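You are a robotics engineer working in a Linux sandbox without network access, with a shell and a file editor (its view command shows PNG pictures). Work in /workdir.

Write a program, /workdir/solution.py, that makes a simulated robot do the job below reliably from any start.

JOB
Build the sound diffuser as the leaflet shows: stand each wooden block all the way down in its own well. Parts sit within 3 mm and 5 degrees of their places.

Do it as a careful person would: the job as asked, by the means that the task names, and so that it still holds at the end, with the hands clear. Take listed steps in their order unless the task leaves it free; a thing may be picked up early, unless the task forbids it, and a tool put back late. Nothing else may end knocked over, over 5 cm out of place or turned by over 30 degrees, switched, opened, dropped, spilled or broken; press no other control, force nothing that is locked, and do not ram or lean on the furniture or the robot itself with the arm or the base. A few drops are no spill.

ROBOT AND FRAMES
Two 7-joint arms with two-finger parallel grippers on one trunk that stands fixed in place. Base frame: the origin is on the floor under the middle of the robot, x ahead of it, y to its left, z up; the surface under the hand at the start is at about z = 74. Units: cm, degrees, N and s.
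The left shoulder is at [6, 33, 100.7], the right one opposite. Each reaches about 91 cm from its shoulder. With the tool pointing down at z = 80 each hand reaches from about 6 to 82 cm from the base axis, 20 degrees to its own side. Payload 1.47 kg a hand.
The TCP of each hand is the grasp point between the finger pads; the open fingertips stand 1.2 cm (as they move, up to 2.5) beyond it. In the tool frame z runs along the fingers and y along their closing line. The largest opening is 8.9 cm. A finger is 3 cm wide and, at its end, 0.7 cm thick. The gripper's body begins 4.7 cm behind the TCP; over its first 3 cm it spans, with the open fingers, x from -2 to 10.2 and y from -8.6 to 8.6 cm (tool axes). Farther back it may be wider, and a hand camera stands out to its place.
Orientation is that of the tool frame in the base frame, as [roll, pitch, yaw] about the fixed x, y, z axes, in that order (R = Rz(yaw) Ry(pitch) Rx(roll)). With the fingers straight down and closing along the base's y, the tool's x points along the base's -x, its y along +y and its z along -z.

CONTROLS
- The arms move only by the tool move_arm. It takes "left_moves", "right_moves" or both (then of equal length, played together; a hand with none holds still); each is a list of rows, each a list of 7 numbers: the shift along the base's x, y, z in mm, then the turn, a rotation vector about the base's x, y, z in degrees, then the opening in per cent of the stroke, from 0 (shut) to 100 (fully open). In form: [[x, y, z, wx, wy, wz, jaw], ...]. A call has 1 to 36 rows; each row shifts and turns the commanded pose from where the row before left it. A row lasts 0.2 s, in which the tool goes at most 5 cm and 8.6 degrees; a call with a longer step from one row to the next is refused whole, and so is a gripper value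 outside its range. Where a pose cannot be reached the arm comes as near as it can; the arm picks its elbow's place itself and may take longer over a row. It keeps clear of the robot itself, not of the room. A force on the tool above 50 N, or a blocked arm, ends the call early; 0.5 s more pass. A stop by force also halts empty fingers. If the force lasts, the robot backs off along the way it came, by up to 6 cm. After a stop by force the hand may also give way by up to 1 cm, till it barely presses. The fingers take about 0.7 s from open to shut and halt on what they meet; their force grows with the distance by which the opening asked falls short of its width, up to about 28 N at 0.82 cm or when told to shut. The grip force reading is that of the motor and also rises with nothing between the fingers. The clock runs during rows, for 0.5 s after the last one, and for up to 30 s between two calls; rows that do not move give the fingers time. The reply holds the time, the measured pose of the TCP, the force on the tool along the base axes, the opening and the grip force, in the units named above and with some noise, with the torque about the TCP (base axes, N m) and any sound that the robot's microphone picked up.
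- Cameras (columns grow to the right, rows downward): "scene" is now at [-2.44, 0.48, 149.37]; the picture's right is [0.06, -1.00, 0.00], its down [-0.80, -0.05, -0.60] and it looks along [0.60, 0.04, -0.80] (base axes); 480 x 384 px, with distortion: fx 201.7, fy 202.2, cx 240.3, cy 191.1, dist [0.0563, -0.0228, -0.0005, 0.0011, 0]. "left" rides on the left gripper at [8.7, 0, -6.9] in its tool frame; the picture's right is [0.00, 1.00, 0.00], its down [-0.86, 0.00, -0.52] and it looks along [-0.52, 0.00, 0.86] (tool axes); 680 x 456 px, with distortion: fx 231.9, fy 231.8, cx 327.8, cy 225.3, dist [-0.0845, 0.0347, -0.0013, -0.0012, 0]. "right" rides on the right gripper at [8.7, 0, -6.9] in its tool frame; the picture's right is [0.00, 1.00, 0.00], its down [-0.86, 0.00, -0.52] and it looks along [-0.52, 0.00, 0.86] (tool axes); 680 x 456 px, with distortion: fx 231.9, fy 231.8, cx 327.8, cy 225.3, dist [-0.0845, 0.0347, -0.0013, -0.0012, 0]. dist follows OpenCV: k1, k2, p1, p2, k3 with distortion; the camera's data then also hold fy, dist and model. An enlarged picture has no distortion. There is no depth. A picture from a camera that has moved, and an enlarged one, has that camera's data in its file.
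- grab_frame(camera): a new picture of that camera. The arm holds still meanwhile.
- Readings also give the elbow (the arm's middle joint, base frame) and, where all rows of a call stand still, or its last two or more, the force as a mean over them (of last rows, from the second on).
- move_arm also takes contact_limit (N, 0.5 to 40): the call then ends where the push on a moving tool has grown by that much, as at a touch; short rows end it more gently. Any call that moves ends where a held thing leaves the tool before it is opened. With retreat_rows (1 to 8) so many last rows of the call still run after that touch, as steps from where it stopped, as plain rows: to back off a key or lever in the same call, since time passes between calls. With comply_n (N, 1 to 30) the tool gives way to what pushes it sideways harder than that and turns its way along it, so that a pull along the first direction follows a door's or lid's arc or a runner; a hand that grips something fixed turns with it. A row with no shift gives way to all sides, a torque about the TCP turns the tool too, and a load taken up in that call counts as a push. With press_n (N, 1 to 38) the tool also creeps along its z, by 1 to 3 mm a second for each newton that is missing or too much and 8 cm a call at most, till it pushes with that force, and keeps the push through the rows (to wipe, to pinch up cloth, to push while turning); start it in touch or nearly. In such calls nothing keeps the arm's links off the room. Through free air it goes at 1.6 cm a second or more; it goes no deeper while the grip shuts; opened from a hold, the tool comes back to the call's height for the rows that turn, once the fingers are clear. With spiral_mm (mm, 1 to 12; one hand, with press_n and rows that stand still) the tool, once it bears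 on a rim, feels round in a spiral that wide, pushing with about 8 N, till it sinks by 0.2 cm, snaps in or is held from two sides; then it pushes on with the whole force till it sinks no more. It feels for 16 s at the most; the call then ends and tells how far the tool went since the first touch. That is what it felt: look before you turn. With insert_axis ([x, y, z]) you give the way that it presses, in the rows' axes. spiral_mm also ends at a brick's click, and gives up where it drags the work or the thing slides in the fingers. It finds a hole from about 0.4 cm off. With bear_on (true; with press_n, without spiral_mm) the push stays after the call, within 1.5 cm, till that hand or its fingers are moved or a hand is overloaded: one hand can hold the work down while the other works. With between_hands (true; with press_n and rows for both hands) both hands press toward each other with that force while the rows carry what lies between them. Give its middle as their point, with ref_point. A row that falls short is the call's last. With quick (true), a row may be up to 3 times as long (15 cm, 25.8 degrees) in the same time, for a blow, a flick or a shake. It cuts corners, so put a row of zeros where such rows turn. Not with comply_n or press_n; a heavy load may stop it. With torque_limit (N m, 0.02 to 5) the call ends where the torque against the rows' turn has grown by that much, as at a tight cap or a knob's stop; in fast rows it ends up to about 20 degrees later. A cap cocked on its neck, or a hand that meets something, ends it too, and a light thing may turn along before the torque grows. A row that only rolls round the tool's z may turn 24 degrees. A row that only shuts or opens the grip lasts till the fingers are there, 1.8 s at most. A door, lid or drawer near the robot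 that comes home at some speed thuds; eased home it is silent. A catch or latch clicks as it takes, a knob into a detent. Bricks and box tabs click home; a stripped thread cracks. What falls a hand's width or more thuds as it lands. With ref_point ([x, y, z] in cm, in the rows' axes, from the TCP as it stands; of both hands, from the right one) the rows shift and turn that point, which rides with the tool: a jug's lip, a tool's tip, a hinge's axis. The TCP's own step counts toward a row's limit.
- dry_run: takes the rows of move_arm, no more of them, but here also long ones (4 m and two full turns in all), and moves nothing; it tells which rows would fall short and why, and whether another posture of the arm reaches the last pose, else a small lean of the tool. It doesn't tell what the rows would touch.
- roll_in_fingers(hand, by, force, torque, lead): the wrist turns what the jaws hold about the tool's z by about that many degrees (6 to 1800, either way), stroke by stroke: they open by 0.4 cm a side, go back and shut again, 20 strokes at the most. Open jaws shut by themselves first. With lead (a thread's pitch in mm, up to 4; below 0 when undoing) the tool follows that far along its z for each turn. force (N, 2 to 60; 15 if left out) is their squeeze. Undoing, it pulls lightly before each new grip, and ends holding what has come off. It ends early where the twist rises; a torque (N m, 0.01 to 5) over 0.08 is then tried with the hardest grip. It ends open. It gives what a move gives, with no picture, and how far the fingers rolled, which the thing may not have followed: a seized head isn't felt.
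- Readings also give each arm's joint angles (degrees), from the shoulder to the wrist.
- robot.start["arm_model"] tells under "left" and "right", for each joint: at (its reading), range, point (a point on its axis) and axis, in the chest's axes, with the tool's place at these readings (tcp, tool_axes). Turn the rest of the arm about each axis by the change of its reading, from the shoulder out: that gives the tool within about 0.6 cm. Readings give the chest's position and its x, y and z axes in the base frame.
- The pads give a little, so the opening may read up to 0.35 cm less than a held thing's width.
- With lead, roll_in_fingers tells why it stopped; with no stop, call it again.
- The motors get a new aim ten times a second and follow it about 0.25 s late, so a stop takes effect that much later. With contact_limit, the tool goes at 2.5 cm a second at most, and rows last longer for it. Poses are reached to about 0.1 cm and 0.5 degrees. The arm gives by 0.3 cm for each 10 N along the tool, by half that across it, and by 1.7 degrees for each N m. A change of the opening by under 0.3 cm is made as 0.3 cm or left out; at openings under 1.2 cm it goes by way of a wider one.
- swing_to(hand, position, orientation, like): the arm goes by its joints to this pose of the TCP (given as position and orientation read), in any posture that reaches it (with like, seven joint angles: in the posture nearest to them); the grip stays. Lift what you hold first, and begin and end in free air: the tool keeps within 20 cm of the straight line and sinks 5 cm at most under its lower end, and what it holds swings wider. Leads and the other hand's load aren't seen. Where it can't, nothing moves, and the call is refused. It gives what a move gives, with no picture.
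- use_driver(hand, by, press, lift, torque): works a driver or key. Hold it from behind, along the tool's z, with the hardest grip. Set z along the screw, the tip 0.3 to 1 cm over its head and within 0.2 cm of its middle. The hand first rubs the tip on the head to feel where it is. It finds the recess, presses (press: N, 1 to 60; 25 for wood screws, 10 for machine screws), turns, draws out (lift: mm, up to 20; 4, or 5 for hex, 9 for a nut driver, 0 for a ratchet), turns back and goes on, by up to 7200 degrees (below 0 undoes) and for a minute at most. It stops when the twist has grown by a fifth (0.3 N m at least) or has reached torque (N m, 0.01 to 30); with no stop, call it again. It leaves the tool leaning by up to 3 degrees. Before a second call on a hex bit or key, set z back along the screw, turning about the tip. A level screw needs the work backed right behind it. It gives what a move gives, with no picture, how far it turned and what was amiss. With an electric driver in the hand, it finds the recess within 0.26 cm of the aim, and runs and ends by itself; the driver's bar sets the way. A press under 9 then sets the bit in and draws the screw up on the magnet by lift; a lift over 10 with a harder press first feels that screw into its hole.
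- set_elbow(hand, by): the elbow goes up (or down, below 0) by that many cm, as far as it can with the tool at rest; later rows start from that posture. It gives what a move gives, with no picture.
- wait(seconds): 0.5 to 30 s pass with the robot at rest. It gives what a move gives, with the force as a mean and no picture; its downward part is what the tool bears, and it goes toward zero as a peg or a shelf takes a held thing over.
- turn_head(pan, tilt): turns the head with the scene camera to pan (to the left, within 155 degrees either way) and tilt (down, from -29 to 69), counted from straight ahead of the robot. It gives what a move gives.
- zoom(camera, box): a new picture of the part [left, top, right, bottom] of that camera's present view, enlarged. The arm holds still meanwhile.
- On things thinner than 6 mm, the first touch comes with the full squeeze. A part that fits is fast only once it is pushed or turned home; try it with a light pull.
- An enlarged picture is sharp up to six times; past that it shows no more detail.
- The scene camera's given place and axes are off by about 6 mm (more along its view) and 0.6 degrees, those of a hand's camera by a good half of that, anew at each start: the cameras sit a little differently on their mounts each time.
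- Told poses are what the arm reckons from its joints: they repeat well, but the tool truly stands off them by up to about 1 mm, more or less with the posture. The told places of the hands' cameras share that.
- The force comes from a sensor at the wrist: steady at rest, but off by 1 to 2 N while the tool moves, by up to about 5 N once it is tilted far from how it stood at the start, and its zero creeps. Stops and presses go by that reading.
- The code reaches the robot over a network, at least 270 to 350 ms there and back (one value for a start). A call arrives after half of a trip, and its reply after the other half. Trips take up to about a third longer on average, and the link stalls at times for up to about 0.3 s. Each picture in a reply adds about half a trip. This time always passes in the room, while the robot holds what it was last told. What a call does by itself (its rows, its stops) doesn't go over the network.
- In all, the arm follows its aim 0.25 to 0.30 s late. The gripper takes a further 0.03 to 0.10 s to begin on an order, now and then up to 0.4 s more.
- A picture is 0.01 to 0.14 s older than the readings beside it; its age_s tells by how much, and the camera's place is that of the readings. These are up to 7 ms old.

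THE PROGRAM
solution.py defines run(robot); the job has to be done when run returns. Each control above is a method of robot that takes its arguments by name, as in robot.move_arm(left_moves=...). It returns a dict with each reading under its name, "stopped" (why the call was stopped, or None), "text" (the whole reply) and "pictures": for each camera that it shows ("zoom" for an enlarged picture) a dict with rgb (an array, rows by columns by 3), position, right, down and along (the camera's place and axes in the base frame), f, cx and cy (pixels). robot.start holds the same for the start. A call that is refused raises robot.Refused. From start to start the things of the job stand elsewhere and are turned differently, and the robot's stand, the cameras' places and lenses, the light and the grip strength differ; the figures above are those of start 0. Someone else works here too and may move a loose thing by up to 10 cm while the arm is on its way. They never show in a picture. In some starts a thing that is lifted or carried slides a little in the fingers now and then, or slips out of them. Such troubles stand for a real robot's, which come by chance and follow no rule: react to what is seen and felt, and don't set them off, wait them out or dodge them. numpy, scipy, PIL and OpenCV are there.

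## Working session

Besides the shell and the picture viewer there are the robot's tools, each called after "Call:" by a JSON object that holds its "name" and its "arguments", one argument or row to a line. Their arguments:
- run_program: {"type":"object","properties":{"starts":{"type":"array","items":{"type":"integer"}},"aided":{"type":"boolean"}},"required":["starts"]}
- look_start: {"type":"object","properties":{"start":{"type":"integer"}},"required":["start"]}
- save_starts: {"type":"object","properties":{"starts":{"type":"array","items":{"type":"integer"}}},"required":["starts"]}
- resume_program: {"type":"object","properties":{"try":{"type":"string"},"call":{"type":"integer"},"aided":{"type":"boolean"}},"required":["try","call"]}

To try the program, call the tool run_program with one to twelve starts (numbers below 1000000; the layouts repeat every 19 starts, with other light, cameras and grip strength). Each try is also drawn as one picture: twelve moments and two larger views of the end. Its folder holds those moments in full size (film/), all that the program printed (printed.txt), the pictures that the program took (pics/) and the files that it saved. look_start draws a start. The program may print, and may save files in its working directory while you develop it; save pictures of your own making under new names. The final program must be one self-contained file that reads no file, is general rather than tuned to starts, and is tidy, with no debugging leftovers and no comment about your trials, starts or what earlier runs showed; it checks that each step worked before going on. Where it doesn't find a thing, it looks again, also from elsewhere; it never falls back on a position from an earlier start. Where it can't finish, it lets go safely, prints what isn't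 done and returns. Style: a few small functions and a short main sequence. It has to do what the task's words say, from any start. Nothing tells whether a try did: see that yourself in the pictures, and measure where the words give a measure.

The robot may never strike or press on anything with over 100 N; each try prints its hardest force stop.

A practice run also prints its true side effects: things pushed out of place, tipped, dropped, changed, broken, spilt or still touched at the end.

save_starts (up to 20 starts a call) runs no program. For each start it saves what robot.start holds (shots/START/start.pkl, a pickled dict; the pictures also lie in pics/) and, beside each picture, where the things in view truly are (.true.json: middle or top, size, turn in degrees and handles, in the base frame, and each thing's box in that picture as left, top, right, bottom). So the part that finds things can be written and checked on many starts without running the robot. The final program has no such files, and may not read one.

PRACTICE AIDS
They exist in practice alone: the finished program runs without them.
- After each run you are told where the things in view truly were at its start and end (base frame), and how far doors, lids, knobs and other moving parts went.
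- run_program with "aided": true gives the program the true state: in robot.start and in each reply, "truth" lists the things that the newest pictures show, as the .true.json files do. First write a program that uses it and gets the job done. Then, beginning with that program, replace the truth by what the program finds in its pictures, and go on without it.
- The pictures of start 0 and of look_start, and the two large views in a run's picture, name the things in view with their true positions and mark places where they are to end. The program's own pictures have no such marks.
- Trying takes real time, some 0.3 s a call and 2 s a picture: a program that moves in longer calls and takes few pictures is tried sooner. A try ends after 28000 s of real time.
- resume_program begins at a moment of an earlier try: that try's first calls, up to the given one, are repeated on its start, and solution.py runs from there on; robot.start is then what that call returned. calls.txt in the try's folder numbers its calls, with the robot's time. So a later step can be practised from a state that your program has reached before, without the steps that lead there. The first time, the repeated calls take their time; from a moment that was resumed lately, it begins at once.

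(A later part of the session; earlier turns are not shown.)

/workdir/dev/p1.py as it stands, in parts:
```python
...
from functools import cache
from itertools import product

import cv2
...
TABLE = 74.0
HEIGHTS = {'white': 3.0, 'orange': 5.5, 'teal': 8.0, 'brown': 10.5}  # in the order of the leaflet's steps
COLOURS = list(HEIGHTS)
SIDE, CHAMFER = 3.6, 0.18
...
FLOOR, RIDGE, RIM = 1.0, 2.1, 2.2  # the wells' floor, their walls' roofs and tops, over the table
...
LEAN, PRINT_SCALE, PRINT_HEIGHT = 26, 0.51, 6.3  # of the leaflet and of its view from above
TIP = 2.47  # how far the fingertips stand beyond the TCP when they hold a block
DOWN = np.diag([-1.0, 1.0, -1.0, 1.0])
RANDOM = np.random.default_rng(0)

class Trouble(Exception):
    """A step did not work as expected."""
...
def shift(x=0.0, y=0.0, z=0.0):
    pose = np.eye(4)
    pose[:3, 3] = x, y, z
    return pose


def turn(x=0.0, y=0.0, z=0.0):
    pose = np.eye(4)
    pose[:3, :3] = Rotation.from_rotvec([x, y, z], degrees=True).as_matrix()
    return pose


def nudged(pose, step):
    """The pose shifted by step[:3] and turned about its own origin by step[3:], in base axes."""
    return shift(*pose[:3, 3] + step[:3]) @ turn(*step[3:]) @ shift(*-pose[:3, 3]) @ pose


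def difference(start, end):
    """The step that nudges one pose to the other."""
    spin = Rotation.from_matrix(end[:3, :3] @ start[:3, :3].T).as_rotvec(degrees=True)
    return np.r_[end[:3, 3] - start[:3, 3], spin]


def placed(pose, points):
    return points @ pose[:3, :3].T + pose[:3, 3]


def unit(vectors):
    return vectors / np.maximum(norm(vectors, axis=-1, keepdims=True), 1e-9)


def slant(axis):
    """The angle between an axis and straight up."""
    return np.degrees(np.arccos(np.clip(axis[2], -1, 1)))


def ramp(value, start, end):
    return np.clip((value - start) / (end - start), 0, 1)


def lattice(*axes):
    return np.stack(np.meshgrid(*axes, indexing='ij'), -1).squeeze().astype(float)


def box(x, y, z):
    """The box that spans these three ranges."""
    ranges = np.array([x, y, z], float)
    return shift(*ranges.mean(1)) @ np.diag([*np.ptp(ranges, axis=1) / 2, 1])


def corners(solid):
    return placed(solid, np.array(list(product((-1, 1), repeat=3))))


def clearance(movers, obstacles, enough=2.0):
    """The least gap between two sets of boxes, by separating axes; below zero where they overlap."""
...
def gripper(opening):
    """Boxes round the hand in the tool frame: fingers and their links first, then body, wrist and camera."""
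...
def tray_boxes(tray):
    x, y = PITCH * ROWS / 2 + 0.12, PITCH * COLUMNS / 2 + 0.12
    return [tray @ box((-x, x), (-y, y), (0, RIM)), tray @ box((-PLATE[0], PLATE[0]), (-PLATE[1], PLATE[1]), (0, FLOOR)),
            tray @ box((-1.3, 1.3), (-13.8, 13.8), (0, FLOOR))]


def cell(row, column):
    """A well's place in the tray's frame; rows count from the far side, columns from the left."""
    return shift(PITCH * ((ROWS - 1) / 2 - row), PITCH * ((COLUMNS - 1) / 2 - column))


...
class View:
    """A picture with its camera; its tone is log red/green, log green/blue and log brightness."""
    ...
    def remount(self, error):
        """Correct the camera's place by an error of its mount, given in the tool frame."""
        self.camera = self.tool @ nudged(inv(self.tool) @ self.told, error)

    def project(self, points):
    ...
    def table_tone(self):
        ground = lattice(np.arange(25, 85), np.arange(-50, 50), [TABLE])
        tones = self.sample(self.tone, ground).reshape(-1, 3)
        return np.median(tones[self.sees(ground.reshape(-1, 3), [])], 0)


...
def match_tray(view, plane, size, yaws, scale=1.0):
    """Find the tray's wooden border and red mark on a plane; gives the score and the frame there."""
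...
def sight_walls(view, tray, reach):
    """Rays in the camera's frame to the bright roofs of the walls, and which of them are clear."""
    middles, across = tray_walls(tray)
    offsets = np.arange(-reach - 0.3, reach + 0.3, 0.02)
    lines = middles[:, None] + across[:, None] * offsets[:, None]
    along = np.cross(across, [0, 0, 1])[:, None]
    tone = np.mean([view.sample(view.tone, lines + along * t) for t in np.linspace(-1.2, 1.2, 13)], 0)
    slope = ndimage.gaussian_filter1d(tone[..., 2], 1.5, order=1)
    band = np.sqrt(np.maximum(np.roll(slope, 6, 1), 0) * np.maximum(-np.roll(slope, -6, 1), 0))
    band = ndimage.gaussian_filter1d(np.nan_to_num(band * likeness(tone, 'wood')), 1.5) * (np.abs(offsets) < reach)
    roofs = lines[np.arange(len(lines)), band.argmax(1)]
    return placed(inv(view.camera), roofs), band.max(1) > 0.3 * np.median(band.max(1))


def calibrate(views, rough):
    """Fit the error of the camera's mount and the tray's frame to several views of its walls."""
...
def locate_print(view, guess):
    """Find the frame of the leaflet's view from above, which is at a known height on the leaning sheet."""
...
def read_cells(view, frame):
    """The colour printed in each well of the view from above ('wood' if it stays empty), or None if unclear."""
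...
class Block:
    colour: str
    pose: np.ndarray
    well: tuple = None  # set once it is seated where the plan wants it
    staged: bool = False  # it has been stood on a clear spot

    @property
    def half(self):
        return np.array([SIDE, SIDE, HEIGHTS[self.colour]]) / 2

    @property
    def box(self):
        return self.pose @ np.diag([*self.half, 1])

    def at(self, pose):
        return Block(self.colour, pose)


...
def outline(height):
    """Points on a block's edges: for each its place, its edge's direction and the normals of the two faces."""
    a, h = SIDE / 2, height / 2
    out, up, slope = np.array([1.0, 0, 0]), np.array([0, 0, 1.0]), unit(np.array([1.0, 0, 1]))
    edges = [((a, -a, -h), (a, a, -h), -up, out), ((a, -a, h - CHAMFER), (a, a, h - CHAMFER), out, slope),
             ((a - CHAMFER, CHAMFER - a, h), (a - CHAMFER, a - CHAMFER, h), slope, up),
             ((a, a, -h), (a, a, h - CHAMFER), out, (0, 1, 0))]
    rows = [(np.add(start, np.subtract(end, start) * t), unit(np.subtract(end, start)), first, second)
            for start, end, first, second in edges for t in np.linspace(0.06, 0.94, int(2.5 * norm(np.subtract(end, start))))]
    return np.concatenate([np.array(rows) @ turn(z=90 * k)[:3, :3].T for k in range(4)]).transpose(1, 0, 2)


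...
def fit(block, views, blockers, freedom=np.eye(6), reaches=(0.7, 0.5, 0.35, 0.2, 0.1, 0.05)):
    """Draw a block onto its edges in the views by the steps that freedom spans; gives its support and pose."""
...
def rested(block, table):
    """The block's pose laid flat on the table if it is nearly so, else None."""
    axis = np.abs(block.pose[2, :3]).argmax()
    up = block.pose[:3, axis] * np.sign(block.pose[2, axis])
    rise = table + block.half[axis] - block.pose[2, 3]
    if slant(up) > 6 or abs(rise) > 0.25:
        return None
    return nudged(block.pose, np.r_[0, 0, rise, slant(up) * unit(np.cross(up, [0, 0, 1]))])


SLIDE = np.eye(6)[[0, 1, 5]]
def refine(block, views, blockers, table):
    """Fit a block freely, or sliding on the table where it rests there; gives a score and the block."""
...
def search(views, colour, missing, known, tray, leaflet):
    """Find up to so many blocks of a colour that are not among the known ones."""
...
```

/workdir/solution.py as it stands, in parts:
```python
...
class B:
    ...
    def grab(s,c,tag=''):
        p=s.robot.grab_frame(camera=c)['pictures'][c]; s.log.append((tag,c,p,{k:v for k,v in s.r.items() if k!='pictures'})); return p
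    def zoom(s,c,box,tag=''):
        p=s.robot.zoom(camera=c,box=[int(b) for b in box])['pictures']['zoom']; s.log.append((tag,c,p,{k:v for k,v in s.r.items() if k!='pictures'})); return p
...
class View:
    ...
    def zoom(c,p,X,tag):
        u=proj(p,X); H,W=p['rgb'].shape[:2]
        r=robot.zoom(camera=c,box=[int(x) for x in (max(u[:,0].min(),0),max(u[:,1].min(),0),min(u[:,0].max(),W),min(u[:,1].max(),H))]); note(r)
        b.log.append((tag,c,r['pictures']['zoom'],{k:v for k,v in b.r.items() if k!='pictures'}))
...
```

```bash
cd /workdir; cp solution.py dev/old_collect.py; python3 - <<'E'
s=open('dev/p1.py').read()
s=s.replace("DOWN = np.diag([-1.0, 1.0, -1.0, 1.0])\n","UP = np.array([0.0, 0.0, 1.0])\nDOWN = np.diag([1.0, -1.0, -1.0, 1.0])  # the tool pointing down, its camera on the far side\n")
s=s.replace("from itertools import product\n","from itertools import pairwise, product\n")
s=s.replace("    staged: bool = False  # it has been stood on a clear spot\n","")
s=s.replace("np.cross(across, [0, 0, 1])","np.cross(across, UP)").replace("np.cross(up, [0, 0, 1])","np.cross(up, UP)")
s=s.replace("""    out, up, slope = np.array([1.0, 0, 0]), np.array([0, 0, 1.0]), unit(np.array([1.0, 0, 1]))
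    edges = [((a, -a, -h), (a, a, -h), -up, out),""","""    out, slope = np.array([1.0, 0, 0]), unit(np.array([1.0, 0, 1]))
    edges = [((a, -a, -h), (a, a, -h), -UP, out),""").replace("slope, up),","slope, UP),")
open('dev/p1.py','w').write(s)
E
cat > dev/p2.py <<'E'


# The arms

STROKE, PLAY = 8.9, 1.4  # the fingers' full opening, and how much wider than a block they open
CEILING = TABLE + 13.5  # an empty hand travels above this height
MARGIN = 0.25  # the least gap between the hand and anything else


def lowest(boxes):
    return (boxes[:, 2, 3] - np.abs(boxes[:, 2, :3]).sum(1)).min()


def way_out(tool):
    """The direction nearest to straight up in which open fingers come off a block."""
    return unit(UP - tool[2, 1] * tool[:3, 1])


def raised(tool, load, level, way=UP):
    """The tool's pose drawn back along a way until all of its load is above a level."""
    return shift(*way / way[2] * max(level - lowest(tool @ load), 0)) @ tool


class Arm:
    def __init__(self, robot, name, side):
        self.robot, self.name, self.side = robot, name, side
        self.shoulder = np.array([6, 33 * side, 100.7])
        self.read(robot.start)
        self.lens = View(robot.start['pictures'][name], self.pose, self.opening)
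        self.mount, self.neutral, self.tray = np.zeros(6), np.zeros(3), None
        self.jaw, self.parked = STROKE, False

    def read(self, reply):
        self.pose = shift(*reply[f'{self.name}_position'])
        self.pose[:3, :3] = Rotation.from_euler('xyz', reply[f'{self.name}_orientation'], degrees=True).as_matrix()
        self.opening = reply[f'{self.name}_gripper_width']

    def bearing(self, point):
        x, y, _ = point - self.shoulder
        return np.degrees(np.arctan2(y, x))

    def strain(self, tools, rise=12.5):
        """How hard it is to take each pose and to rise from it; infinite where that is out of reach."""
        camera, along = tools[..., :3, 0], tools[..., :3, 2]
        flange = tools[..., :3, 3] - 24.7 * along
        out = flange - self.shoulder
        across = unit(out - along * (out * along).sum(-1, keepdims=True))
        wrist = out - 7.6 * across
        stretch = np.maximum(norm(wrist, axis=-1), norm(wrist + rise * UP, axis=-1))
        forearm = wrist / 65 - UP * np.sqrt(1 - ramp(norm(wrist, axis=-1, keepdims=True), 0, 65) ** 2)
        bend = (forearm * across).sum(-1)
        tilt, twist = (np.degrees(np.arccos(np.clip(cosine, -1, 1))) for cosine in (-along[..., 2], (camera * across).sum(-1)))
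        possible = (stretch < 63.8) & (bend > 0.15) & (tilt < 57) & (twist + tilt < 150) & (flange[..., 0] > 22)
        return np.where(possible, tilt / 12 + (twist / 140) ** 2 + ramp(stretch, 61, 64) + ramp(bend, 0.4, 0.15), np.inf)

    def attitude(self, tool):
        """A pose as place, lean and heading; the heading is counted the way that the wrist can turn."""
        lean = slant(-tool[:3, 2]) * unit(np.cross(tool[:3, 2], UP))
        x, y = (turn(*-lean) @ tool)[:2, 0]
        bearing = self.bearing(tool[:3, 3] - 24.7 * tool[:3, 2])
        return np.r_[tool[:3, 3], lean[:2], bearing + (np.degrees(np.arctan2(y, x)) - bearing + 180) % 360 - 180]

    def line(self, start, end, pace=4.0):
        a, b = self.attitude(start), self.attitude(end)
        count = 1 + int(max(norm(b[:3] - a[:3]) / pace, (norm(b[3:5] - a[3:5]) + abs(b[5] - a[5])) / 7.5))
        return [shift(*at[:3]) @ turn(*at[3:5]) @ turn(z=at[5]) @ DOWN for at in np.linspace(a, b, count + 1)]

    def route(self, start, end, load, obstacles, floor=CEILING):
        """The lowest clear line from over one pose to over another; empty if there is none."""
        for level in np.arange(floor, CEILING + 8, 1.0):
            path = self.line(raised(start, load, level), raised(end, load, level))
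            if clearance([tool @ load for tool in path], obstacles) > 1.6:
                return path
        return []

    def rows(self, path):
        steps = [difference(a, b) for a, b in pairwise(path)]
        return [[*(10 * step[:3]).tolist(), *step[3:].tolist(), min(100.0, 100 * self.jaw / STROKE)] for step in steps]

    def can_follow(self, path):
        try:
            return 'fall short' not in self.robot.dry_run(**{f'{self.name}_moves': self.rows([self.pose] + path)})['text']
        except self.robot.Refused:
            return False

    def move(self, tool, pace=4.0, **options):
        """Go straight to a pose; gives whether a touch that was asked for ended the move."""
        rows, self.parked = self.rows(self.line(self.pose, tool, pace) + [tool] * 2), False
        for first in range(0, len(rows), 36):
            reply = self.robot.move_arm(**{f'{self.name}_moves': rows[first:first + 36]}, **options)
            self.read(reply)
            if reply['stopped'] and 'as was asked' in reply['stopped']:
                return True
            if reply['stopped']:
                raise Trouble(reply['stopped'])
        miss = difference(self.pose, tool)
        if norm(miss[:3]) > 1 or norm(miss[3:]) > 4:
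            raise Trouble(f'the {self.name} hand fell short of its aim')
        return False

    def travel(self, tool, load, obstacles, floor=CEILING):
        """Rise, and cross to over a pose."""
        path = self.route(self.pose, tool, load, obstacles, floor)
        if not path:
            raise Trouble(f'the {self.name} hand has no clear way')
        if path[0][2, 3] > self.pose[2, 3] + 0.3:
            self.move(path[0], 2.5)
        self.move(path[-1])

    def set_jaw(self, opening):
        self.jaw = float(opening)
        self.move(self.pose)

    def rest_pose(self):
        return shift(28, 50 * self.side, 114) @ DOWN

    def swing_to_rest(self):
        self.read(self.robot.swing_to(hand=self.name, position=self.rest_pose()[:3, 3].tolist(), orientation=[180, 0, 0],
                                      like=[-35, -45, 0, 120, 0, 100, -35]))
        self.parked = True

    def vantage(self, point, distance, twist, lean=0, aside=0):
        """A pose that points the tool at a point, leaning back as far as is needed to reach it."""
        tools = np.array([shift(*point) @ turn(z=self.bearing(point)) @ turn(y=-tilt) @ turn(z=twist * self.side) @ DOWN
                          @ shift(0, aside, -distance) for tilt in range(lean, 57, 4)])
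        tools = np.array([raised(tool, gripper(STROKE), CEILING) for tool in tools])
        return tools[self.strain(tools, 0).argmin()]

    def look(self, subject=None):
        """A view from the hand's camera: all of it, or enlarged to a box."""
        if subject is None:
            view = View(self.robot.grab_frame(camera=self.name)['pictures'][self.name], self.pose, self.opening)
            self.neutral = view.table_tone()
        else:
            pixels = self.lens.project(placed(self.lens.tool @ inv(self.pose), corners(subject)))
            frame = np.clip([pixels.min(0) - 12, pixels.max(0) + 12], [[0, 0], [60, 60]],
                            self.lens.rgb.shape[1::-1] - np.array([[60, 60], [0, 0]]))
            picture = self.robot.zoom(camera=self.name, box=frame.astype(int).ravel().tolist())['pictures']['zoom']
            view = View(picture, self.pose, self.opening)
        view.tone -= self.neutral
        view.remount(self.mount)
        return view


# What is where

class Scene:
    def __init__(self, robot):
        self.arms = [Arm(robot, 'left', 1), Arm(robot, 'right', -1)]
        self.fixtures = [box((0, 120), (-80, 80), (TABLE - 5, TABLE))]
        self.tray = self.leaflet = None
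        self.plan, self.blocks, self.setbacks = {}, [], 0

    def blockers(self, block):
        """What may hide a block from a camera."""
        return [other.box for other in self.blocks if other is not block] + tray_boxes(self.tray)

    def obstacles(self, *ignored):
        """What the hands must stay clear of; loose blocks get some room to spare."""
        return np.array(self.fixtures + [block.pose @ np.diag([*block.half + (0 if block.well else 0.3), 1])
                                         for block in self.blocks if block not in ignored])

    def nearest_arm(self, point):
        return min(self.arms, key=lambda arm: norm(point - arm.shoulder))

    def park(self, arm):
        if not arm.parked:
            arm.travel(arm.rest_pose(), gripper(STROKE), self.obstacles())
            arm.swing_to_rest()

    def call_on(self, arm):
        self.park(next(other for other in self.arms if other is not arm))

    def look_from(self, arm, tool, subject=None):
        self.call_on(arm)
        arm.travel(tool, gripper(STROKE), self.obstacles())
        return arm.look(subject)

    def open_wells(self, colour):
        taken = [block.well for block in self.blocks]
        return [well for well in self.plan if self.plan[well] == colour and well not in taken]

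    def seat(self, well):
        """The pose of the block that belongs in a well."""
        return self.tray @ cell(*well) @ shift(z=FLOOR + HEIGHTS[self.plan[well]] / 2)

    def enter(self, block):
        """Take note of a block, as seated if it is all the way down in a well of its colour."""
        for well in self.open_wells(block.colour):
            if norm(block.pose[:3, 3] - self.seat(well)[:3, 3]) < 0.5 and slant(block.pose[:3, 2]) < 5:
                block = Block(block.colour, self.seat(well), well)
        self.blocks.append(block)

    def missing(self, colour):
        return list(self.plan.values()).count(colour) - sum(block.colour == colour for block in self.blocks)

    def unfilled(self):
        return [(colour, well) for colour in COLOURS for well in self.open_wells(colour)]


def find_tray(scene, arm):
    """Find the tray, and measure it and the mount of this arm's camera from four sides."""
    for x, y, twist in ((58, 8, 0), (55, 20, 60), (62, 0, -60), (50, 30, 0)):
        view = scene.look_from(arm, arm.vantage(np.array([x, y * arm.side, TABLE]), 36, twist))
        score, plate = match_tray(view, shift(58, 0, TABLE + FLOOR), 40, range(-180, 180, 3))
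        if score < 0.6:
            continue
        rough = shift(z=-FLOOR) @ plate
        views = [scene.look_from(arm, arm.vantage(rough[:3, 3], 22, twist + side, aside=aside), tray_boxes(rough)[0])
                 for side, aside in ((-120 - twist, 7), (-40 - twist, -7), (40 - twist, 7), (120 - twist, -7))]
        good, mount, tray = calibrate(views, rough)
        if good > 0.6:
            arm.mount, arm.tray = mount, tray
            return tray
    raise Trouble('the tray was not found')


def read_leaflet(scene):
    """Read the view from above until two readings agree; gives the wells' colours and a box round the leaflet."""
    spot, readings = placed(scene.tray, np.array([27.5, -12.5, PRINT_HEIGHT])), []
    for lean, aside, arm in product((32, 20, 44), (0, 12), scene.arms):
        score, frame = locate_print(scene.look_from(arm, arm.vantage(spot, 30, 0, lean, aside * arm.side)), spot)
        if score < 0.5:
            continue
        view = arm.look(frame @ box((-6, 6), (-7, 7), (0, 0)))
        score, frame = locate_print(view, frame[:3, 3])
        cells = read_cells(view, frame)
        if cells and cells in readings:
            return {well: colour for well, colour in cells.items() if colour in HEIGHTS}, frame @ box((-8, 24), (-10, 35), (-14, 0.8))
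        readings.append(cells)
    raise Trouble('the leaflet could not be read')


def inspect(scene, block):
    """Look at a block closely from three sides to tell how it lies and which end is its top."""
    arm = scene.nearest_arm(block.pose[:3, 3])
    views = [scene.look_from(arm, arm.vantage(block.pose[:3, 3], 17, twist), block.box) for twist in (-100, 0, 100)]
    flips = [(0, 0), (180, 0)] + [(90, 0), (-90, 0), (0, 90), (0, -90)] * (block.colour == 'white')
    fits = [refine(block.at(block.pose @ turn(*flip)), views, scene.blockers(block), TABLE) for flip in flips]
    return max(fits, key=lambda each: each[0])


def still_there(scene, block, views):
    score, seen = refine(block, views, scene.blockers(block), TABLE)
    miss = difference(block.pose, seen.pose)
    return score > 0.25 and norm(miss[:3]) < 0.5 and norm(miss[3:]) < 10


def survey(scene):
    """Look over the table with both hands, each time from slightly elsewhere, and bring the blocks up to date."""
    views, untouched = [], scene.setbacks == 0
    for arm, (x, y, twist) in product(scene.arms, ((42, 26, -120), (60, 16, -70), (74, 24, 0), (62, 44, 80))):
        point = np.array([x, y * arm.side, TABLE]) + RANDOM.uniform(-4, 4, 3) * [1, 1, 0]
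        views.append(scene.look_from(arm, arm.vantage(point, 36, twist + RANDOM.uniform(-15, 15))))
    scene.blocks = [block for block in scene.blocks if block.well or still_there(scene, block, views)]
    for colour in reversed(COLOURS):
        if not scene.missing(colour):
            continue
        for block in search(views, colour, scene.missing(colour), scene.blocks, scene.tray, scene.leaflet):
            if untouched and abs(block.pose[2, 2]) > 0.999:
                scene.enter(block.at(block.pose @ turn(x=180 * (block.pose[2, 2] < 0))))
                continue
            score, block = inspect(scene, block)
            if score > 0.3:
                scene.enter(block)


# Planning

@dataclass
class Move:
    arm: Arm
    block: Block
    grip: np.ndarray  # the tool's pose in the block's frame
    width: float
    goal: np.ndarray

    @property
    def load(self):
        """The hand and the block in it, in the tool frame."""
        return np.array([*gripper(self.width + PLAY), self.block.at(inv(self.grip)).box])

    def gap(self, pose, obstacles):
        """The room to spare in taking the block from a pose, or in leaving it there."""
        tool, body, rises = pose @ self.grip, self.block.at(pose).box, np.arange(0, 13, 1.5)
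        hand = [shift(*way_out(tool) * rise) @ tool @ gripper(self.width + PLAY) for rise in rises]
        lifted = [shift(z=rise) @ body for rise in rises[1:]]
        return min(clearance(hand, [body, *obstacles], 0.6), clearance(lifted, obstacles, 0) + 0.6 + MARGIN)


@cache
def grips(colour):
    """The ways to hold a block: the tool's poses in its frame, the widths held, and a price for shallow holds."""
    height = HEIGHTS[colour]
    end = max(height - SIDE, 0) / 2
    faces = [(shift(z=z) @ turn(z=90 * k), SIDE) for z in sorted({-end, 0, end}) for k in range(4)]
    faces += [(turn(x=side), height) for side in (-90, 90) if height < 6]
    ways = [(face @ turn(y=angle) @ DOWN @ shift(z=depth - TIP), width, price)
            for face, width in faces for angle in range(0, 360, 9) for depth, price in ((0.8, 0), (0.2, 0.3), (-0.15, 0.8), (-0.45, 2))]
    return [np.array(column) for column in zip(*ways)]


def moves(scene, block, goals, ignored=(), steepest=57):
    """Yield the ways to take a block to one of the goals, the easiest first."""
    obstacles = scene.obstacles(block, *ignored)
    tools, widths, prices = grips(block.colour)
    prices = prices + RANDOM.random(len(prices)) * min(0.2 * scene.setbacks, 1)
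    picks = np.array([arm.strain(block.pose @ tools) for arm in scene.arms]) + prices
    usable = np.flatnonzero(np.isfinite(picks).any(0) & (np.abs((block.pose @ tools)[:, 2, 1]) < 0.72))
    drops = np.array(goals)[:, None] @ tools[usable]
    totals = np.array([arm.strain(drops) for arm in scene.arms]) + picks[:, None, usable]
    totals[:, -drops[..., 2, 2] < np.cos(np.radians(steepest))] = np.inf
    totals += 0.02 * norm(drops[..., :3, 3] - block.pose[:3, 3], axis=-1)
    free = {}
    for a, g, k in zip(*np.unravel_index(np.argsort(totals, axis=None)[:np.isfinite(totals).sum()], totals.shape)):
        move = Move(scene.arms[a], block, tools[usable[k]], widths[usable[k]], goals[g])
        if k not in free:
            free[k] = move.gap(block.pose, obstacles) > MARGIN
        if free[k] and move.gap(move.goal, obstacles) > MARGIN:
            yield move


def to_wells(scene, block, ignored=()):
    goals = [scene.seat(well) @ turn(z=90 * k) for well in scene.open_wells(block.colour) for k in range(4)]
    return moves(scene, block, goals, ignored, 30)


def to_spots(scene, block, standing, ignored=()):
    """Yield the ways to stand or lay a block on a clear spot, preferably one between the arms."""
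    spots = lattice(scene.tray[0, 3] + np.arange(-30, 12, 5), np.arange(-45, 46, 5), [TABLE]).reshape(-1, 3)
    others = scene.obstacles(block)[1:]
    room = np.array([clearance(shift(*spot) @ box((-0.1, 0.1), (-0.1, 0.1), (0, 10)), others, 12) for spot in spots])
    worth = np.where(room > (4 if standing else 7.5), room - 0.15 * np.abs(spots[:, 1]) - 0.1 * np.abs(spots[:, 0] - 38), -np.inf)
    rests = [shift(z=block.half[2])] if standing else [shift(z=SIDE / 2) @ turn(x=90) @ turn(z=90 * k) for k in range(4)]
    goals = [shift(*spot) @ turn(z=yaw) @ rest for spot in spots[np.argsort(-worth)[:8]] for yaw in range(0, 360, 45) for rest in rests]
    return moves(scene, block, goals, ignored)


def advances(scene, block, ignored=(), steps=3):
    """Yield the moves that bring a block nearer to a well: into it, upright on a clear spot, or lying on one."""
    yield from to_wells(scene, block, ignored)
    for left, standing in ((1, True), (2, False))[:steps - 1]:
        verdicts = {}
        for move in to_spots(scene, block, standing, ignored):
            if id(move.goal) not in verdicts:
                verdicts[id(move.goal)] = any(advances(scene, block.at(move.goal), (block, *ignored), left))
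            if verdicts[id(move.goal)]:
                yield move


def clearings(scene, block, ignored=()):
    """Yield the moves that merely take a block out of the way."""
    for standing in (True, False):
        yield from to_spots(scene, block, standing, ignored)


def first_workable(scene, candidates):
    """The first move that has clear ways and that the robot finds in reach, or None."""
    for move, _ in zip(candidates, range(12)):
        arm, pick, drop = move.arm, move.block.pose @ move.grip, move.goal @ move.grip
        there = arm.route(arm.pose, pick, gripper(move.width + PLAY), scene.obstacles())
        back = arm.route(pick, drop, move.load, scene.obstacles(move.block), TABLE + 3)
        if there and back:
            scene.call_on(arm)
            if arm.can_follow([*there[:-1:4], there[-1], pick, *back[:-1:4], back[-1], drop]):
                return move
    return None


def choose_move(scene):
    """Clear stray blocks off the tray, then seat the colour that is due; make room where that is needed."""
    colour = scene.unfilled()[0][0]
    loose = [block for block in scene.blocks if not block.well]
    strays = [block for block in loose if clearance(block.box, tray_boxes(scene.tray)[0] @ np.diag([1, 1, 15, 1])) < 0]
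    due = strays or [block for block in loose if block.colour == colour]
    due.sort(key=lambda block: -abs(block.pose[1, 3] - scene.tray[1, 3]))
    kinds = [advances] + [clearings] * bool(strays)
    for kind, block in product(kinds, due):
        if (kind is clearings or block.colour == colour) and (move := first_workable(scene, kind(scene, block))):
            return move
    for others, block in product((loose, scene.blocks), due):
        for wish, _ in zip(kinds[-1](scene, block, others), range(10)):
            for other in others:
                if other is not block and min(wish.gap(pose, [other.box]) for pose in (block.pose, wish.goal)) < MARGIN + 0.3:
                    if move := first_workable(scene, clearings(scene, other)):
                        return move
    raise Trouble(f'no way was found to go on with the {colour} blocks')


# Handling

def pick_up(scene, move):
    arm, block, hand = move.arm, move.block, gripper(move.width + PLAY)
    arm.jaw = move.width + PLAY
    tool = block.pose @ move.grip
    arm.travel(raised(tool, hand, CEILING, way_out(tool)), hand, scene.obstacles())
    support, pose = fit(block, [arm.look(block.box)], scene.blockers(block), SLIDE)
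    if support < 0.25 or norm(pose[:3, 3] - block.pose[:3, 3]) > 1:
        raise Trouble(f'a {block.colour} block is not where it was')
    block.pose, tool = pose, pose @ move.grip
    arm.move(raised(tool, hand, CEILING, way_out(tool)))
    if arm.move(tool, 1.0, contact_limit=4):
        raise Trouble('the hand met something on its way down')
    arm.set_jaw(0)
    if abs(arm.opening - move.width) > 0.4:
        raise Trouble(f'the fingers missed the {block.colour} block')


def check_hold(scene, move):
    """Measure how the block sits between the fingers, where it may have slid or swung."""
    arm, block = move.arm, move.block
    view = arm.look(block.at(arm.pose @ inv(move.grip)).box)
    x, y, z = arm.pose[:3, :3].T
    freedom = np.array([[*x, 0, 0, 0], [*z, 0, 0, 0], [0, 0, 0, *y]])
    for slides in ([(0, 0, 0)], product((-0.7, 0, 0.7), (0, 0.7), (-20, -10, 0, 10, 20))):
        guesses = [arm.pose @ shift(ahead, 0, down + 1.5) @ turn(y=swing) @ shift(z=-1.5) @ inv(move.grip) for ahead, down, swing in slides]
        support, pose = max((fit(block.at(guess), [view], scene.blockers(block), freedom) for guess in guesses), key=lambda each: each[0])
        if support > 0.45:
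            break
    if support > 0.25:
        move.grip = inv(pose) @ arm.pose
    return support > 0.25


def set_down(scene, move):
    """Carry the block to its goal and lower it until it bears there; gives whether it has arrived."""
    arm, obstacles = move.arm, scene.obstacles(move.block)
    goal = arm.tray @ inv(scene.tray) @ move.goal
    arm.travel(goal @ move.grip, move.load, obstacles, TABLE + 3)
    level = lowest(arm.pose @ move.load)
    if not check_hold(scene, move) or move.gap(move.goal, obstacles) < 0:
        return False
    tool = goal @ move.grip
    arm.move(raised(tool, move.load, level))
    if not arm.move(shift(z=1.7) @ tool, 1.0, contact_limit=4):
        arm.move(shift(z=-0.4) @ tool, 0.2, contact_limit=8)
    seen = check_hold(scene, move)
    miss = difference(arm.pose @ inv(move.grip), goal)
    return seen and norm(miss[:3]) < 0.35 and norm(miss[3:]) < 3


def let_go(scene, move):
    """Open the fingers and rise; a block that is still in the air is first put back where it was."""
    arm = move.arm
    arm.set_jaw(move.width + PLAY)
    arm.move(raised(arm.pose, gripper(move.width + PLAY), CEILING, way_out(arm.pose)), 2.5)


def put_back(scene, move):
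    arm, tool = move.arm, move.block.pose @ move.grip
    arm.travel(tool, move.load, scene.obstacles(move.block), TABLE + 3)
    arm.move(shift(z=-1) @ tool, 0.3, contact_limit=4)


def carry_out(scene, move):
    """Take a block to its goal. Whatever happens, the hand ends empty and clear."""
    arm, block = move.arm, move.block
    try:
        pick_up(scene, move)
        if not any(set_down(scene, move) for _ in range(3)):
            raise Trouble(f'the {block.colour} block would not go down')
    except Trouble:
        if arm.jaw == 0 and abs(arm.opening - move.width) < 0.4:
            put_back(scene, move)
        raise
    finally:
        scene.blocks.remove(block)
        let_go(scene, move)
    scene.enter(block.at(move.goal))


def build(scene):
    """Move blocks until the wells are filled, looking over the table anew after each setback."""
    current = False
    for _ in range(90):
        try:
            if not current:
                survey(scene)
            current = not any(scene.missing(colour) for colour in COLOURS)
            if not scene.unfilled():
                return
            carry_out(scene, choose_move(scene))
        except Trouble as trouble:
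            print(trouble)
            current, scene.setbacks = False, scene.setbacks + 1
            if scene.setbacks > 20:
                return


def run(robot):
    scene = Scene(robot)
    try:
        for arm in scene.arms:
            arm.swing_to_rest()
        trays = [find_tray(scene, arm) for arm in scene.arms]
        scene.tray = nudged(trays[0], difference(*trays) / 2)
        scene.fixtures += tray_boxes(scene.tray)
        scene.plan, scene.leaflet = read_leaflet(scene)
        scene.fixtures.append(scene.leaflet)
        build(scene)
        for arm in scene.arms:
            scene.park(arm)
    except Trouble as trouble:
        print(trouble)
    print('Not done:', scene.unfilled()) if scene.unfilled() or not scene.plan else print('All blocks are seated.')
E
cat > dev/harness.py <<'E'


# ---- development harness (not part of the final program) ----
import pickle as _pickle, time as _time, traceback as _tb, os as _os, sys as _sys
np.set_printoptions(suppress=True, precision=2, linewidth=220)
_LOG, _VIEWS, _EV, _ST = [], [], [], dict(calls=0, t=0, truth={}, t0=_time.time())
def _log(*a):
    line = f"[{_ST['calls']} t{_ST['t']:.0f} r{_time.time()-_ST['t0']:.0f}] " + ' '.join(str(x) for x in a)
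    with open('out.txt', 'a') as f: f.write(line + '\n')
class _Proxy:
    def __init__(s, robot): s.r = robot; s.start = robot.start; s.Refused = robot.Refused
    def __getattr__(s, n):
        def call(**k):
            _ST['calls'] += 1
            r = getattr(s.r, n)(**k)
            _ST['t'] = r.get('t', _ST['t']); _ST['reply'] = r
            if r.get('truth'): _ST['truth'] = r['truth']
            if r.get('pictures'): _ST['pic'] = list(r['pictures'].values())[0]
            if n == 'dry_run' and 'fall short' in r['text']: _log('  dry:', r['text'][:260].replace('\n', ' '))
            if n == 'move_arm':
                h = 'left' if 'left_moves' in k else 'right'
                if r['stopped'] or 'contact_limit' in k or 'press_n' in k or CFG.get('verbose'):
                    _log('  mv', h, r[h+'_position'], r[h+'_orientation'], 'F', r[h+'_contact_force'], 'w', r[h+'_gripper_width'], 'q', np.round(r[h+'_joint angles']).astype(int), (r['stopped'] or '')[:90])
            return r
        return call
def _wrap(name, after, owner=None):
    f = getattr(owner, name) if owner else globals()[name]
    def g(*a, **k):
        t = _time.process_time()
        try: r = f(*a, **k)
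        except Trouble as e:
            _log('TROUBLE in', name, e); raise
        after(r, _time.process_time() - t, *a, **k); return r
    setattr(owner, name, g) if owner else globals().__setitem__(name, g)
def _desc(b):
    p = b.pose; yaw = np.degrees(np.arctan2(p[1, 0], p[0, 0]))
    return f"{b.colour} {p[:3,3]} slant {slant(p[:3,2]):.0f} yaw {yaw:.0f}" + (f" well {b.well}" if b.well else '')
def _err(b):
    T = [t for t in _ST['truth'] if b.colour in t['name']]
    if not T: return ''
    t = min(T, key=lambda t: norm(b.pose[:3, 3] - t['centre']))
    return f"err {b.pose[:3,3]-t['centre']}"
def _on_look(v, dt, arm, subject=None):
    p = dict(_ST['pic']); p['rgb'] = cv2.imencode('.png', p['rgb'])[1]
    v.index = len(_VIEWS)
    _VIEWS.append(dict(pic=p, tool=v.tool, opening=arm.opening, mount=arm.mount, neutral=arm.neutral, arm=arm.name, truth=_ST['truth'], call=_ST['calls']))
def _blocks(bs): return [(b.colour, b.pose.copy(), b.well) for b in bs]
_wrap('look', _on_look, Arm)
_wrap('match_tray', lambda r, dt, view, plane, size, yaws, scale=1.0: scale == 1.0 and _log('match_tray v', view.index, round(r[0], 2), r[1][:3, 3], f'{dt:.1f}s'))
_wrap('calibrate', lambda r, dt, views, rough: _log('calibrate', [v.index for v in views], round(r[0], 2), r[1], r[2][:3, 3], 'yaw %.2f' % np.degrees(r[2][1, 0]), f'{dt:.1f}s'))
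_wrap('locate_print', lambda r, dt, view, g: _log('print v', view.index, round(r[0], 2), r[1][:3, 3], r[1][:3, 1], f'{dt:.1f}s'))
_wrap('read_cells', lambda r, dt, *a: _log('cells', r and ''.join('-' if c == 'wood' else c[0] for c in r.values())))
def _on_search(r, dt, views, colour, missing, known, *a):
    _log('search', colour, missing, '->', len(r), [v.index for v in views], f'{dt:.1f}s'); _EV.append(('search', [v.index for v in views], colour, missing, _blocks(known), _blocks(r)))
    for b in r: _log('    ', _desc(b), _err(b))
_wrap('search', _on_search)
_fits = []
def _on_fit(r, dt, block, views, blockers, *a, **k): _fits.append((r[0], r[1], block, views))
_wrap('fit', _on_fit)
_refs = []
_wrap('refine', lambda r, dt, block, views, *a: _refs.append((r, block, views)))
def _on_inspect(r, dt, scene, block):
    mine = [x for x in _refs if x[2] is _refs[-1][2]]; _refs.clear()
    _log('inspect', _desc(block), '=>', round(r[0], 2), _desc(r[1]), _err(r[1]), np.array([x[0][0] for x in mine]), [v.index for v in mine[0][2]])
    _EV.append(('inspect', [v.index for v in mine[0][2]], _blocks([block]), _blocks(scene.blocks), _blocks([r[1]])))
_wrap('inspect', _on_inspect)
def _on_still(r, dt, scene, block, views):
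    (sc, seen), _, _ = _refs[-1]
    if not r or sc < 0.33: _log('still_there', r, _desc(block), round(sc, 2), difference(block.pose, seen.pose), _err(block))
_wrap('still_there', _on_still)
_wrap('survey', lambda r, dt, scene: _log('survey done', len(scene.blocks), 'seated', sum(bool(b.well) for b in scene.blocks), f'{dt:.1f}s'))
def _on_choose(m, dt, scene):
    _ST['scene'] = scene; _ST['moves'] = _ST.get('moves', 0) + 1; _fits.clear(); _refs.clear()
    a, b = m.block.pose @ m.grip, m.goal @ m.grip
    _log(f"MOVE {_ST['moves']}", m.arm.name, _desc(m.block), '->', m.goal[:3, 3], 'slant %.0f' % slant(m.goal[:3, 2]), 'tilts %.0f %.0f' % (slant(-a[:3, 2]), slant(-b[:3, 2])), 'grip', m.grip[:3, 3], f'{dt:.1f}s')
    _EV.append(('move', m.arm.name, _blocks([m.block]), m.grip, m.goal, _blocks(scene.blocks)))
_wrap('choose_move', _on_choose)
_pick = pick_up
def pick_up(scene, move):
    p0 = move.block.pose
    try: _pick(scene, move)
    finally:
        if _fits: _log('  pre', round(_fits[-1][0], 2), difference(p0, _fits[-1][1])[[0, 1, 5]], 'v', _fits[-1][3][0].index, _err(move.block)); _EV.append(('pre', _fits[-1][3][0].index, _blocks([move.block.at(p0)]), _blocks(scene.blocks)))
_hold = check_hold
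def check_hold(scene, move):
    g0 = move.grip; _fits.clear(); r = _hold(scene, move)
    b = move.block.at(move.arm.pose @ inv(move.grip)); d = difference(inv(g0), inv(move.grip))
    _log('  hold', r, round(max(f[0] for f in _fits), 2), len(_fits), d[[0, 2, 4]], 'v', _fits[-1][3][0].index, 'togo', difference(b.pose, move.arm.tray @ inv(scene.tray) @ move.goal), _err(b))
    _EV.append(('hold', _fits[-1][3][0].index, move.block.colour, g0, move.grip, _blocks([x for x in scene.blocks if x is not move.block])))
    return r
_wrap('set_down', lambda r, dt, *a: r or _log('  set_down FAILED'))
_wrap('carry_out', lambda *a: None)
_Scene = Scene
class Scene(_Scene):
    def __init__(s, robot): _Scene.__init__(s, robot); _ST['scene'] = s
_run = run
def run(robot):
    try: (globals().get('experiment') or _run)(_Proxy(robot))
    except Exception: _log(_tb.format_exc()); print(_tb.format_exc()[-600:])
    finally:
        s = _ST['scene']; _log('END', len(s.unfilled()), 'unfilled; setbacks', s.setbacks, 'moves', _ST.get('moves'), 'cpu %.0f' % _time.process_time())
        _pickle.dump(dict(views=_VIEWS, events=_EV, tray=s.tray, leaflet=s.leaflet, plan=s.plan, trays=[a.tray for a in s.arms], blocks=_blocks(s.blocks)), open('log.pkl', 'wb'))
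E
cat > dev/mk.sh <<'E'
#!/bin/bash
# mk.sh final | mk.sh dev [extra.py] ['CFG dict']
cd /workdir
if [ "$1" = final ]; then cat dev/p1.py dev/p2.py > solution.py
else (cat dev/p1.py dev/p2.py; echo "CFG = ${3:-dict()}"; cat dev/harness.py; [ -n "$2" ] && cat dev/$2) > solution.py; fi
cat dev/p1.py dev/p2.py > dev/sol.py
python3 -m pyflakes solution.py 2>/dev/null; python3 -c "import ast;ast.parse(open('solution.py').read())"
E
chmod +x dev/mk.sh
cat > dev/x_short.py <<'E'
_choose2 = choose_move
class _Done(Exception): pass
def choose_move(scene):
    if _ST.get('moves', 0) >= CFG.get('moves', 3): raise _Done()
    return _choose2(scene)
E
dev/mk.sh dev x_short.py "dict(moves=3)"
```

```text
(no output)
```

Call:
{"name": "run_program", "arguments": {
  "starts": [0],
  "aided": true
}}

```text
start 0: the program ran to its end; ended at 615 s after 238 calls; force stops 0; side effects: none; picture: runs/009_start0/film.png
truly, at the start (base frame, cm): white diffuser block middle [68.4, -15.2, 75.5], turned -91.0 degrees; white diffuser block middle [67.9, 42.1, 75.5], turned -99.0 degrees; white diffuser block middle [46.2, 34.1, 75.5], turned 143.0 degrees; white diffuser block middle [60.6, 51.3, 75.5], turned -55.0 degrees; white diffuser block middle [48.8, -23.8, 75.5], turned 114.0 degrees; orange diffuser block middle [42.1, -14.2, 76.7], turned -119.0 degrees; orange diffuser block middle [58.3, -33.5, 76.7], turned 31.0 degrees; orange diffuser block middle [67.6, -27.4, 76.7], turned -126.0 degrees; orange diffuser block middle [32.2, 33.9, 76.7], turned 177.0 degrees; orange diffuser block middle [52.8, 37.2, 76.7], turned -18.0 degrees; teal diffuser block middle [75.7, 29.7, 78.0], turned -164.0 degrees; teal diffuser block middle [37.8, -24.9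, 78.0], turned 14.0 degrees; teal diffuser block middle [44.3, -7.6, 78.0], turned 142.0 degrees; teal diffuser block middle [43.7, 15.5, 78.0], turned 29.0 degrees; brown diffuser block middle [71.7, 18.4, 79.2], turned 68.0 degrees; brown diffuser block middle [59.4, 43.2, 79.2], turned -72.0 degrees
truly, at the end (base frame, cm): white diffuser block middle [68.4, -15.2, 75.5], turned -91.0 degrees; white diffuser block middle [33.0, 0.2, 75.8], turned 90.0 degrees; white diffuser block middle [46.2, 34.1, 75.5], turned 143.0 degrees; white diffuser block middle [60.6, 51.3, 75.5], turned -55.0 degrees; white diffuser block middle [49.4, -23.5, 75.5], turned 113.0 degrees; orange diffuser block middle [42.1, -14.2, 76.7], turned -119.0 degrees; orange diffuser block middle [58.3, -33.5, 76.7], turned 31.0 degrees; orange diffuser block middle [67.6, -27.4, 76.7], turned -126.0 degrees; orange diffuser block middle [32.2, 33.9, 76.7], turned 177.0 degrees; orange diffuser block middle [52.8, 37.2, 76.7], turned -18.0 degrees; teal diffuser block middle [75.7, 29.7, 78.0], turned -164.0 degrees; teal diffuser block middle [37.8, -24.9, 78.0], turned 14.0 degrees; teal diffuser block middle [44.3, -7.6, 78.0], turned 142.0 degrees; teal diffuser block middle [43.7, 15.5, 78.0], turned 29.0 degrees; brown diffuser block middle [71.7, 18.4, 79.2], turned 68.0 degrees; brown diffuser block middle [59.4, 43.2, 79.2], turned -72.0 degrees
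the white block would not go down
the white block would not go down
Traceback (most recent call last):
  File "solution.py", line 1106, in run
    try: (globals().get('experiment') or _run)(_Proxy(robot))
         ~~~~~~~~~~~~~~~~~~~~~~~~~~~~~~~~~~~~~^^^^^^^^^^^^^^^
  File "solution.py", line 1002, in run
    build(scene)
    ~~~~~^^^^^^^
  File "solution.py", line 984, in build
    carry_out(scene, choose_move(scene))
                     ~~~~~~~~~~~^^^^^^^
  File "solution.py", line 1114, in choose_move
    if _ST.get('moves', 0) >= CFG.get('moves', 3): raise _Done()
                                                   ^^^^^^^^^^^^^
<run_path>._Done
```

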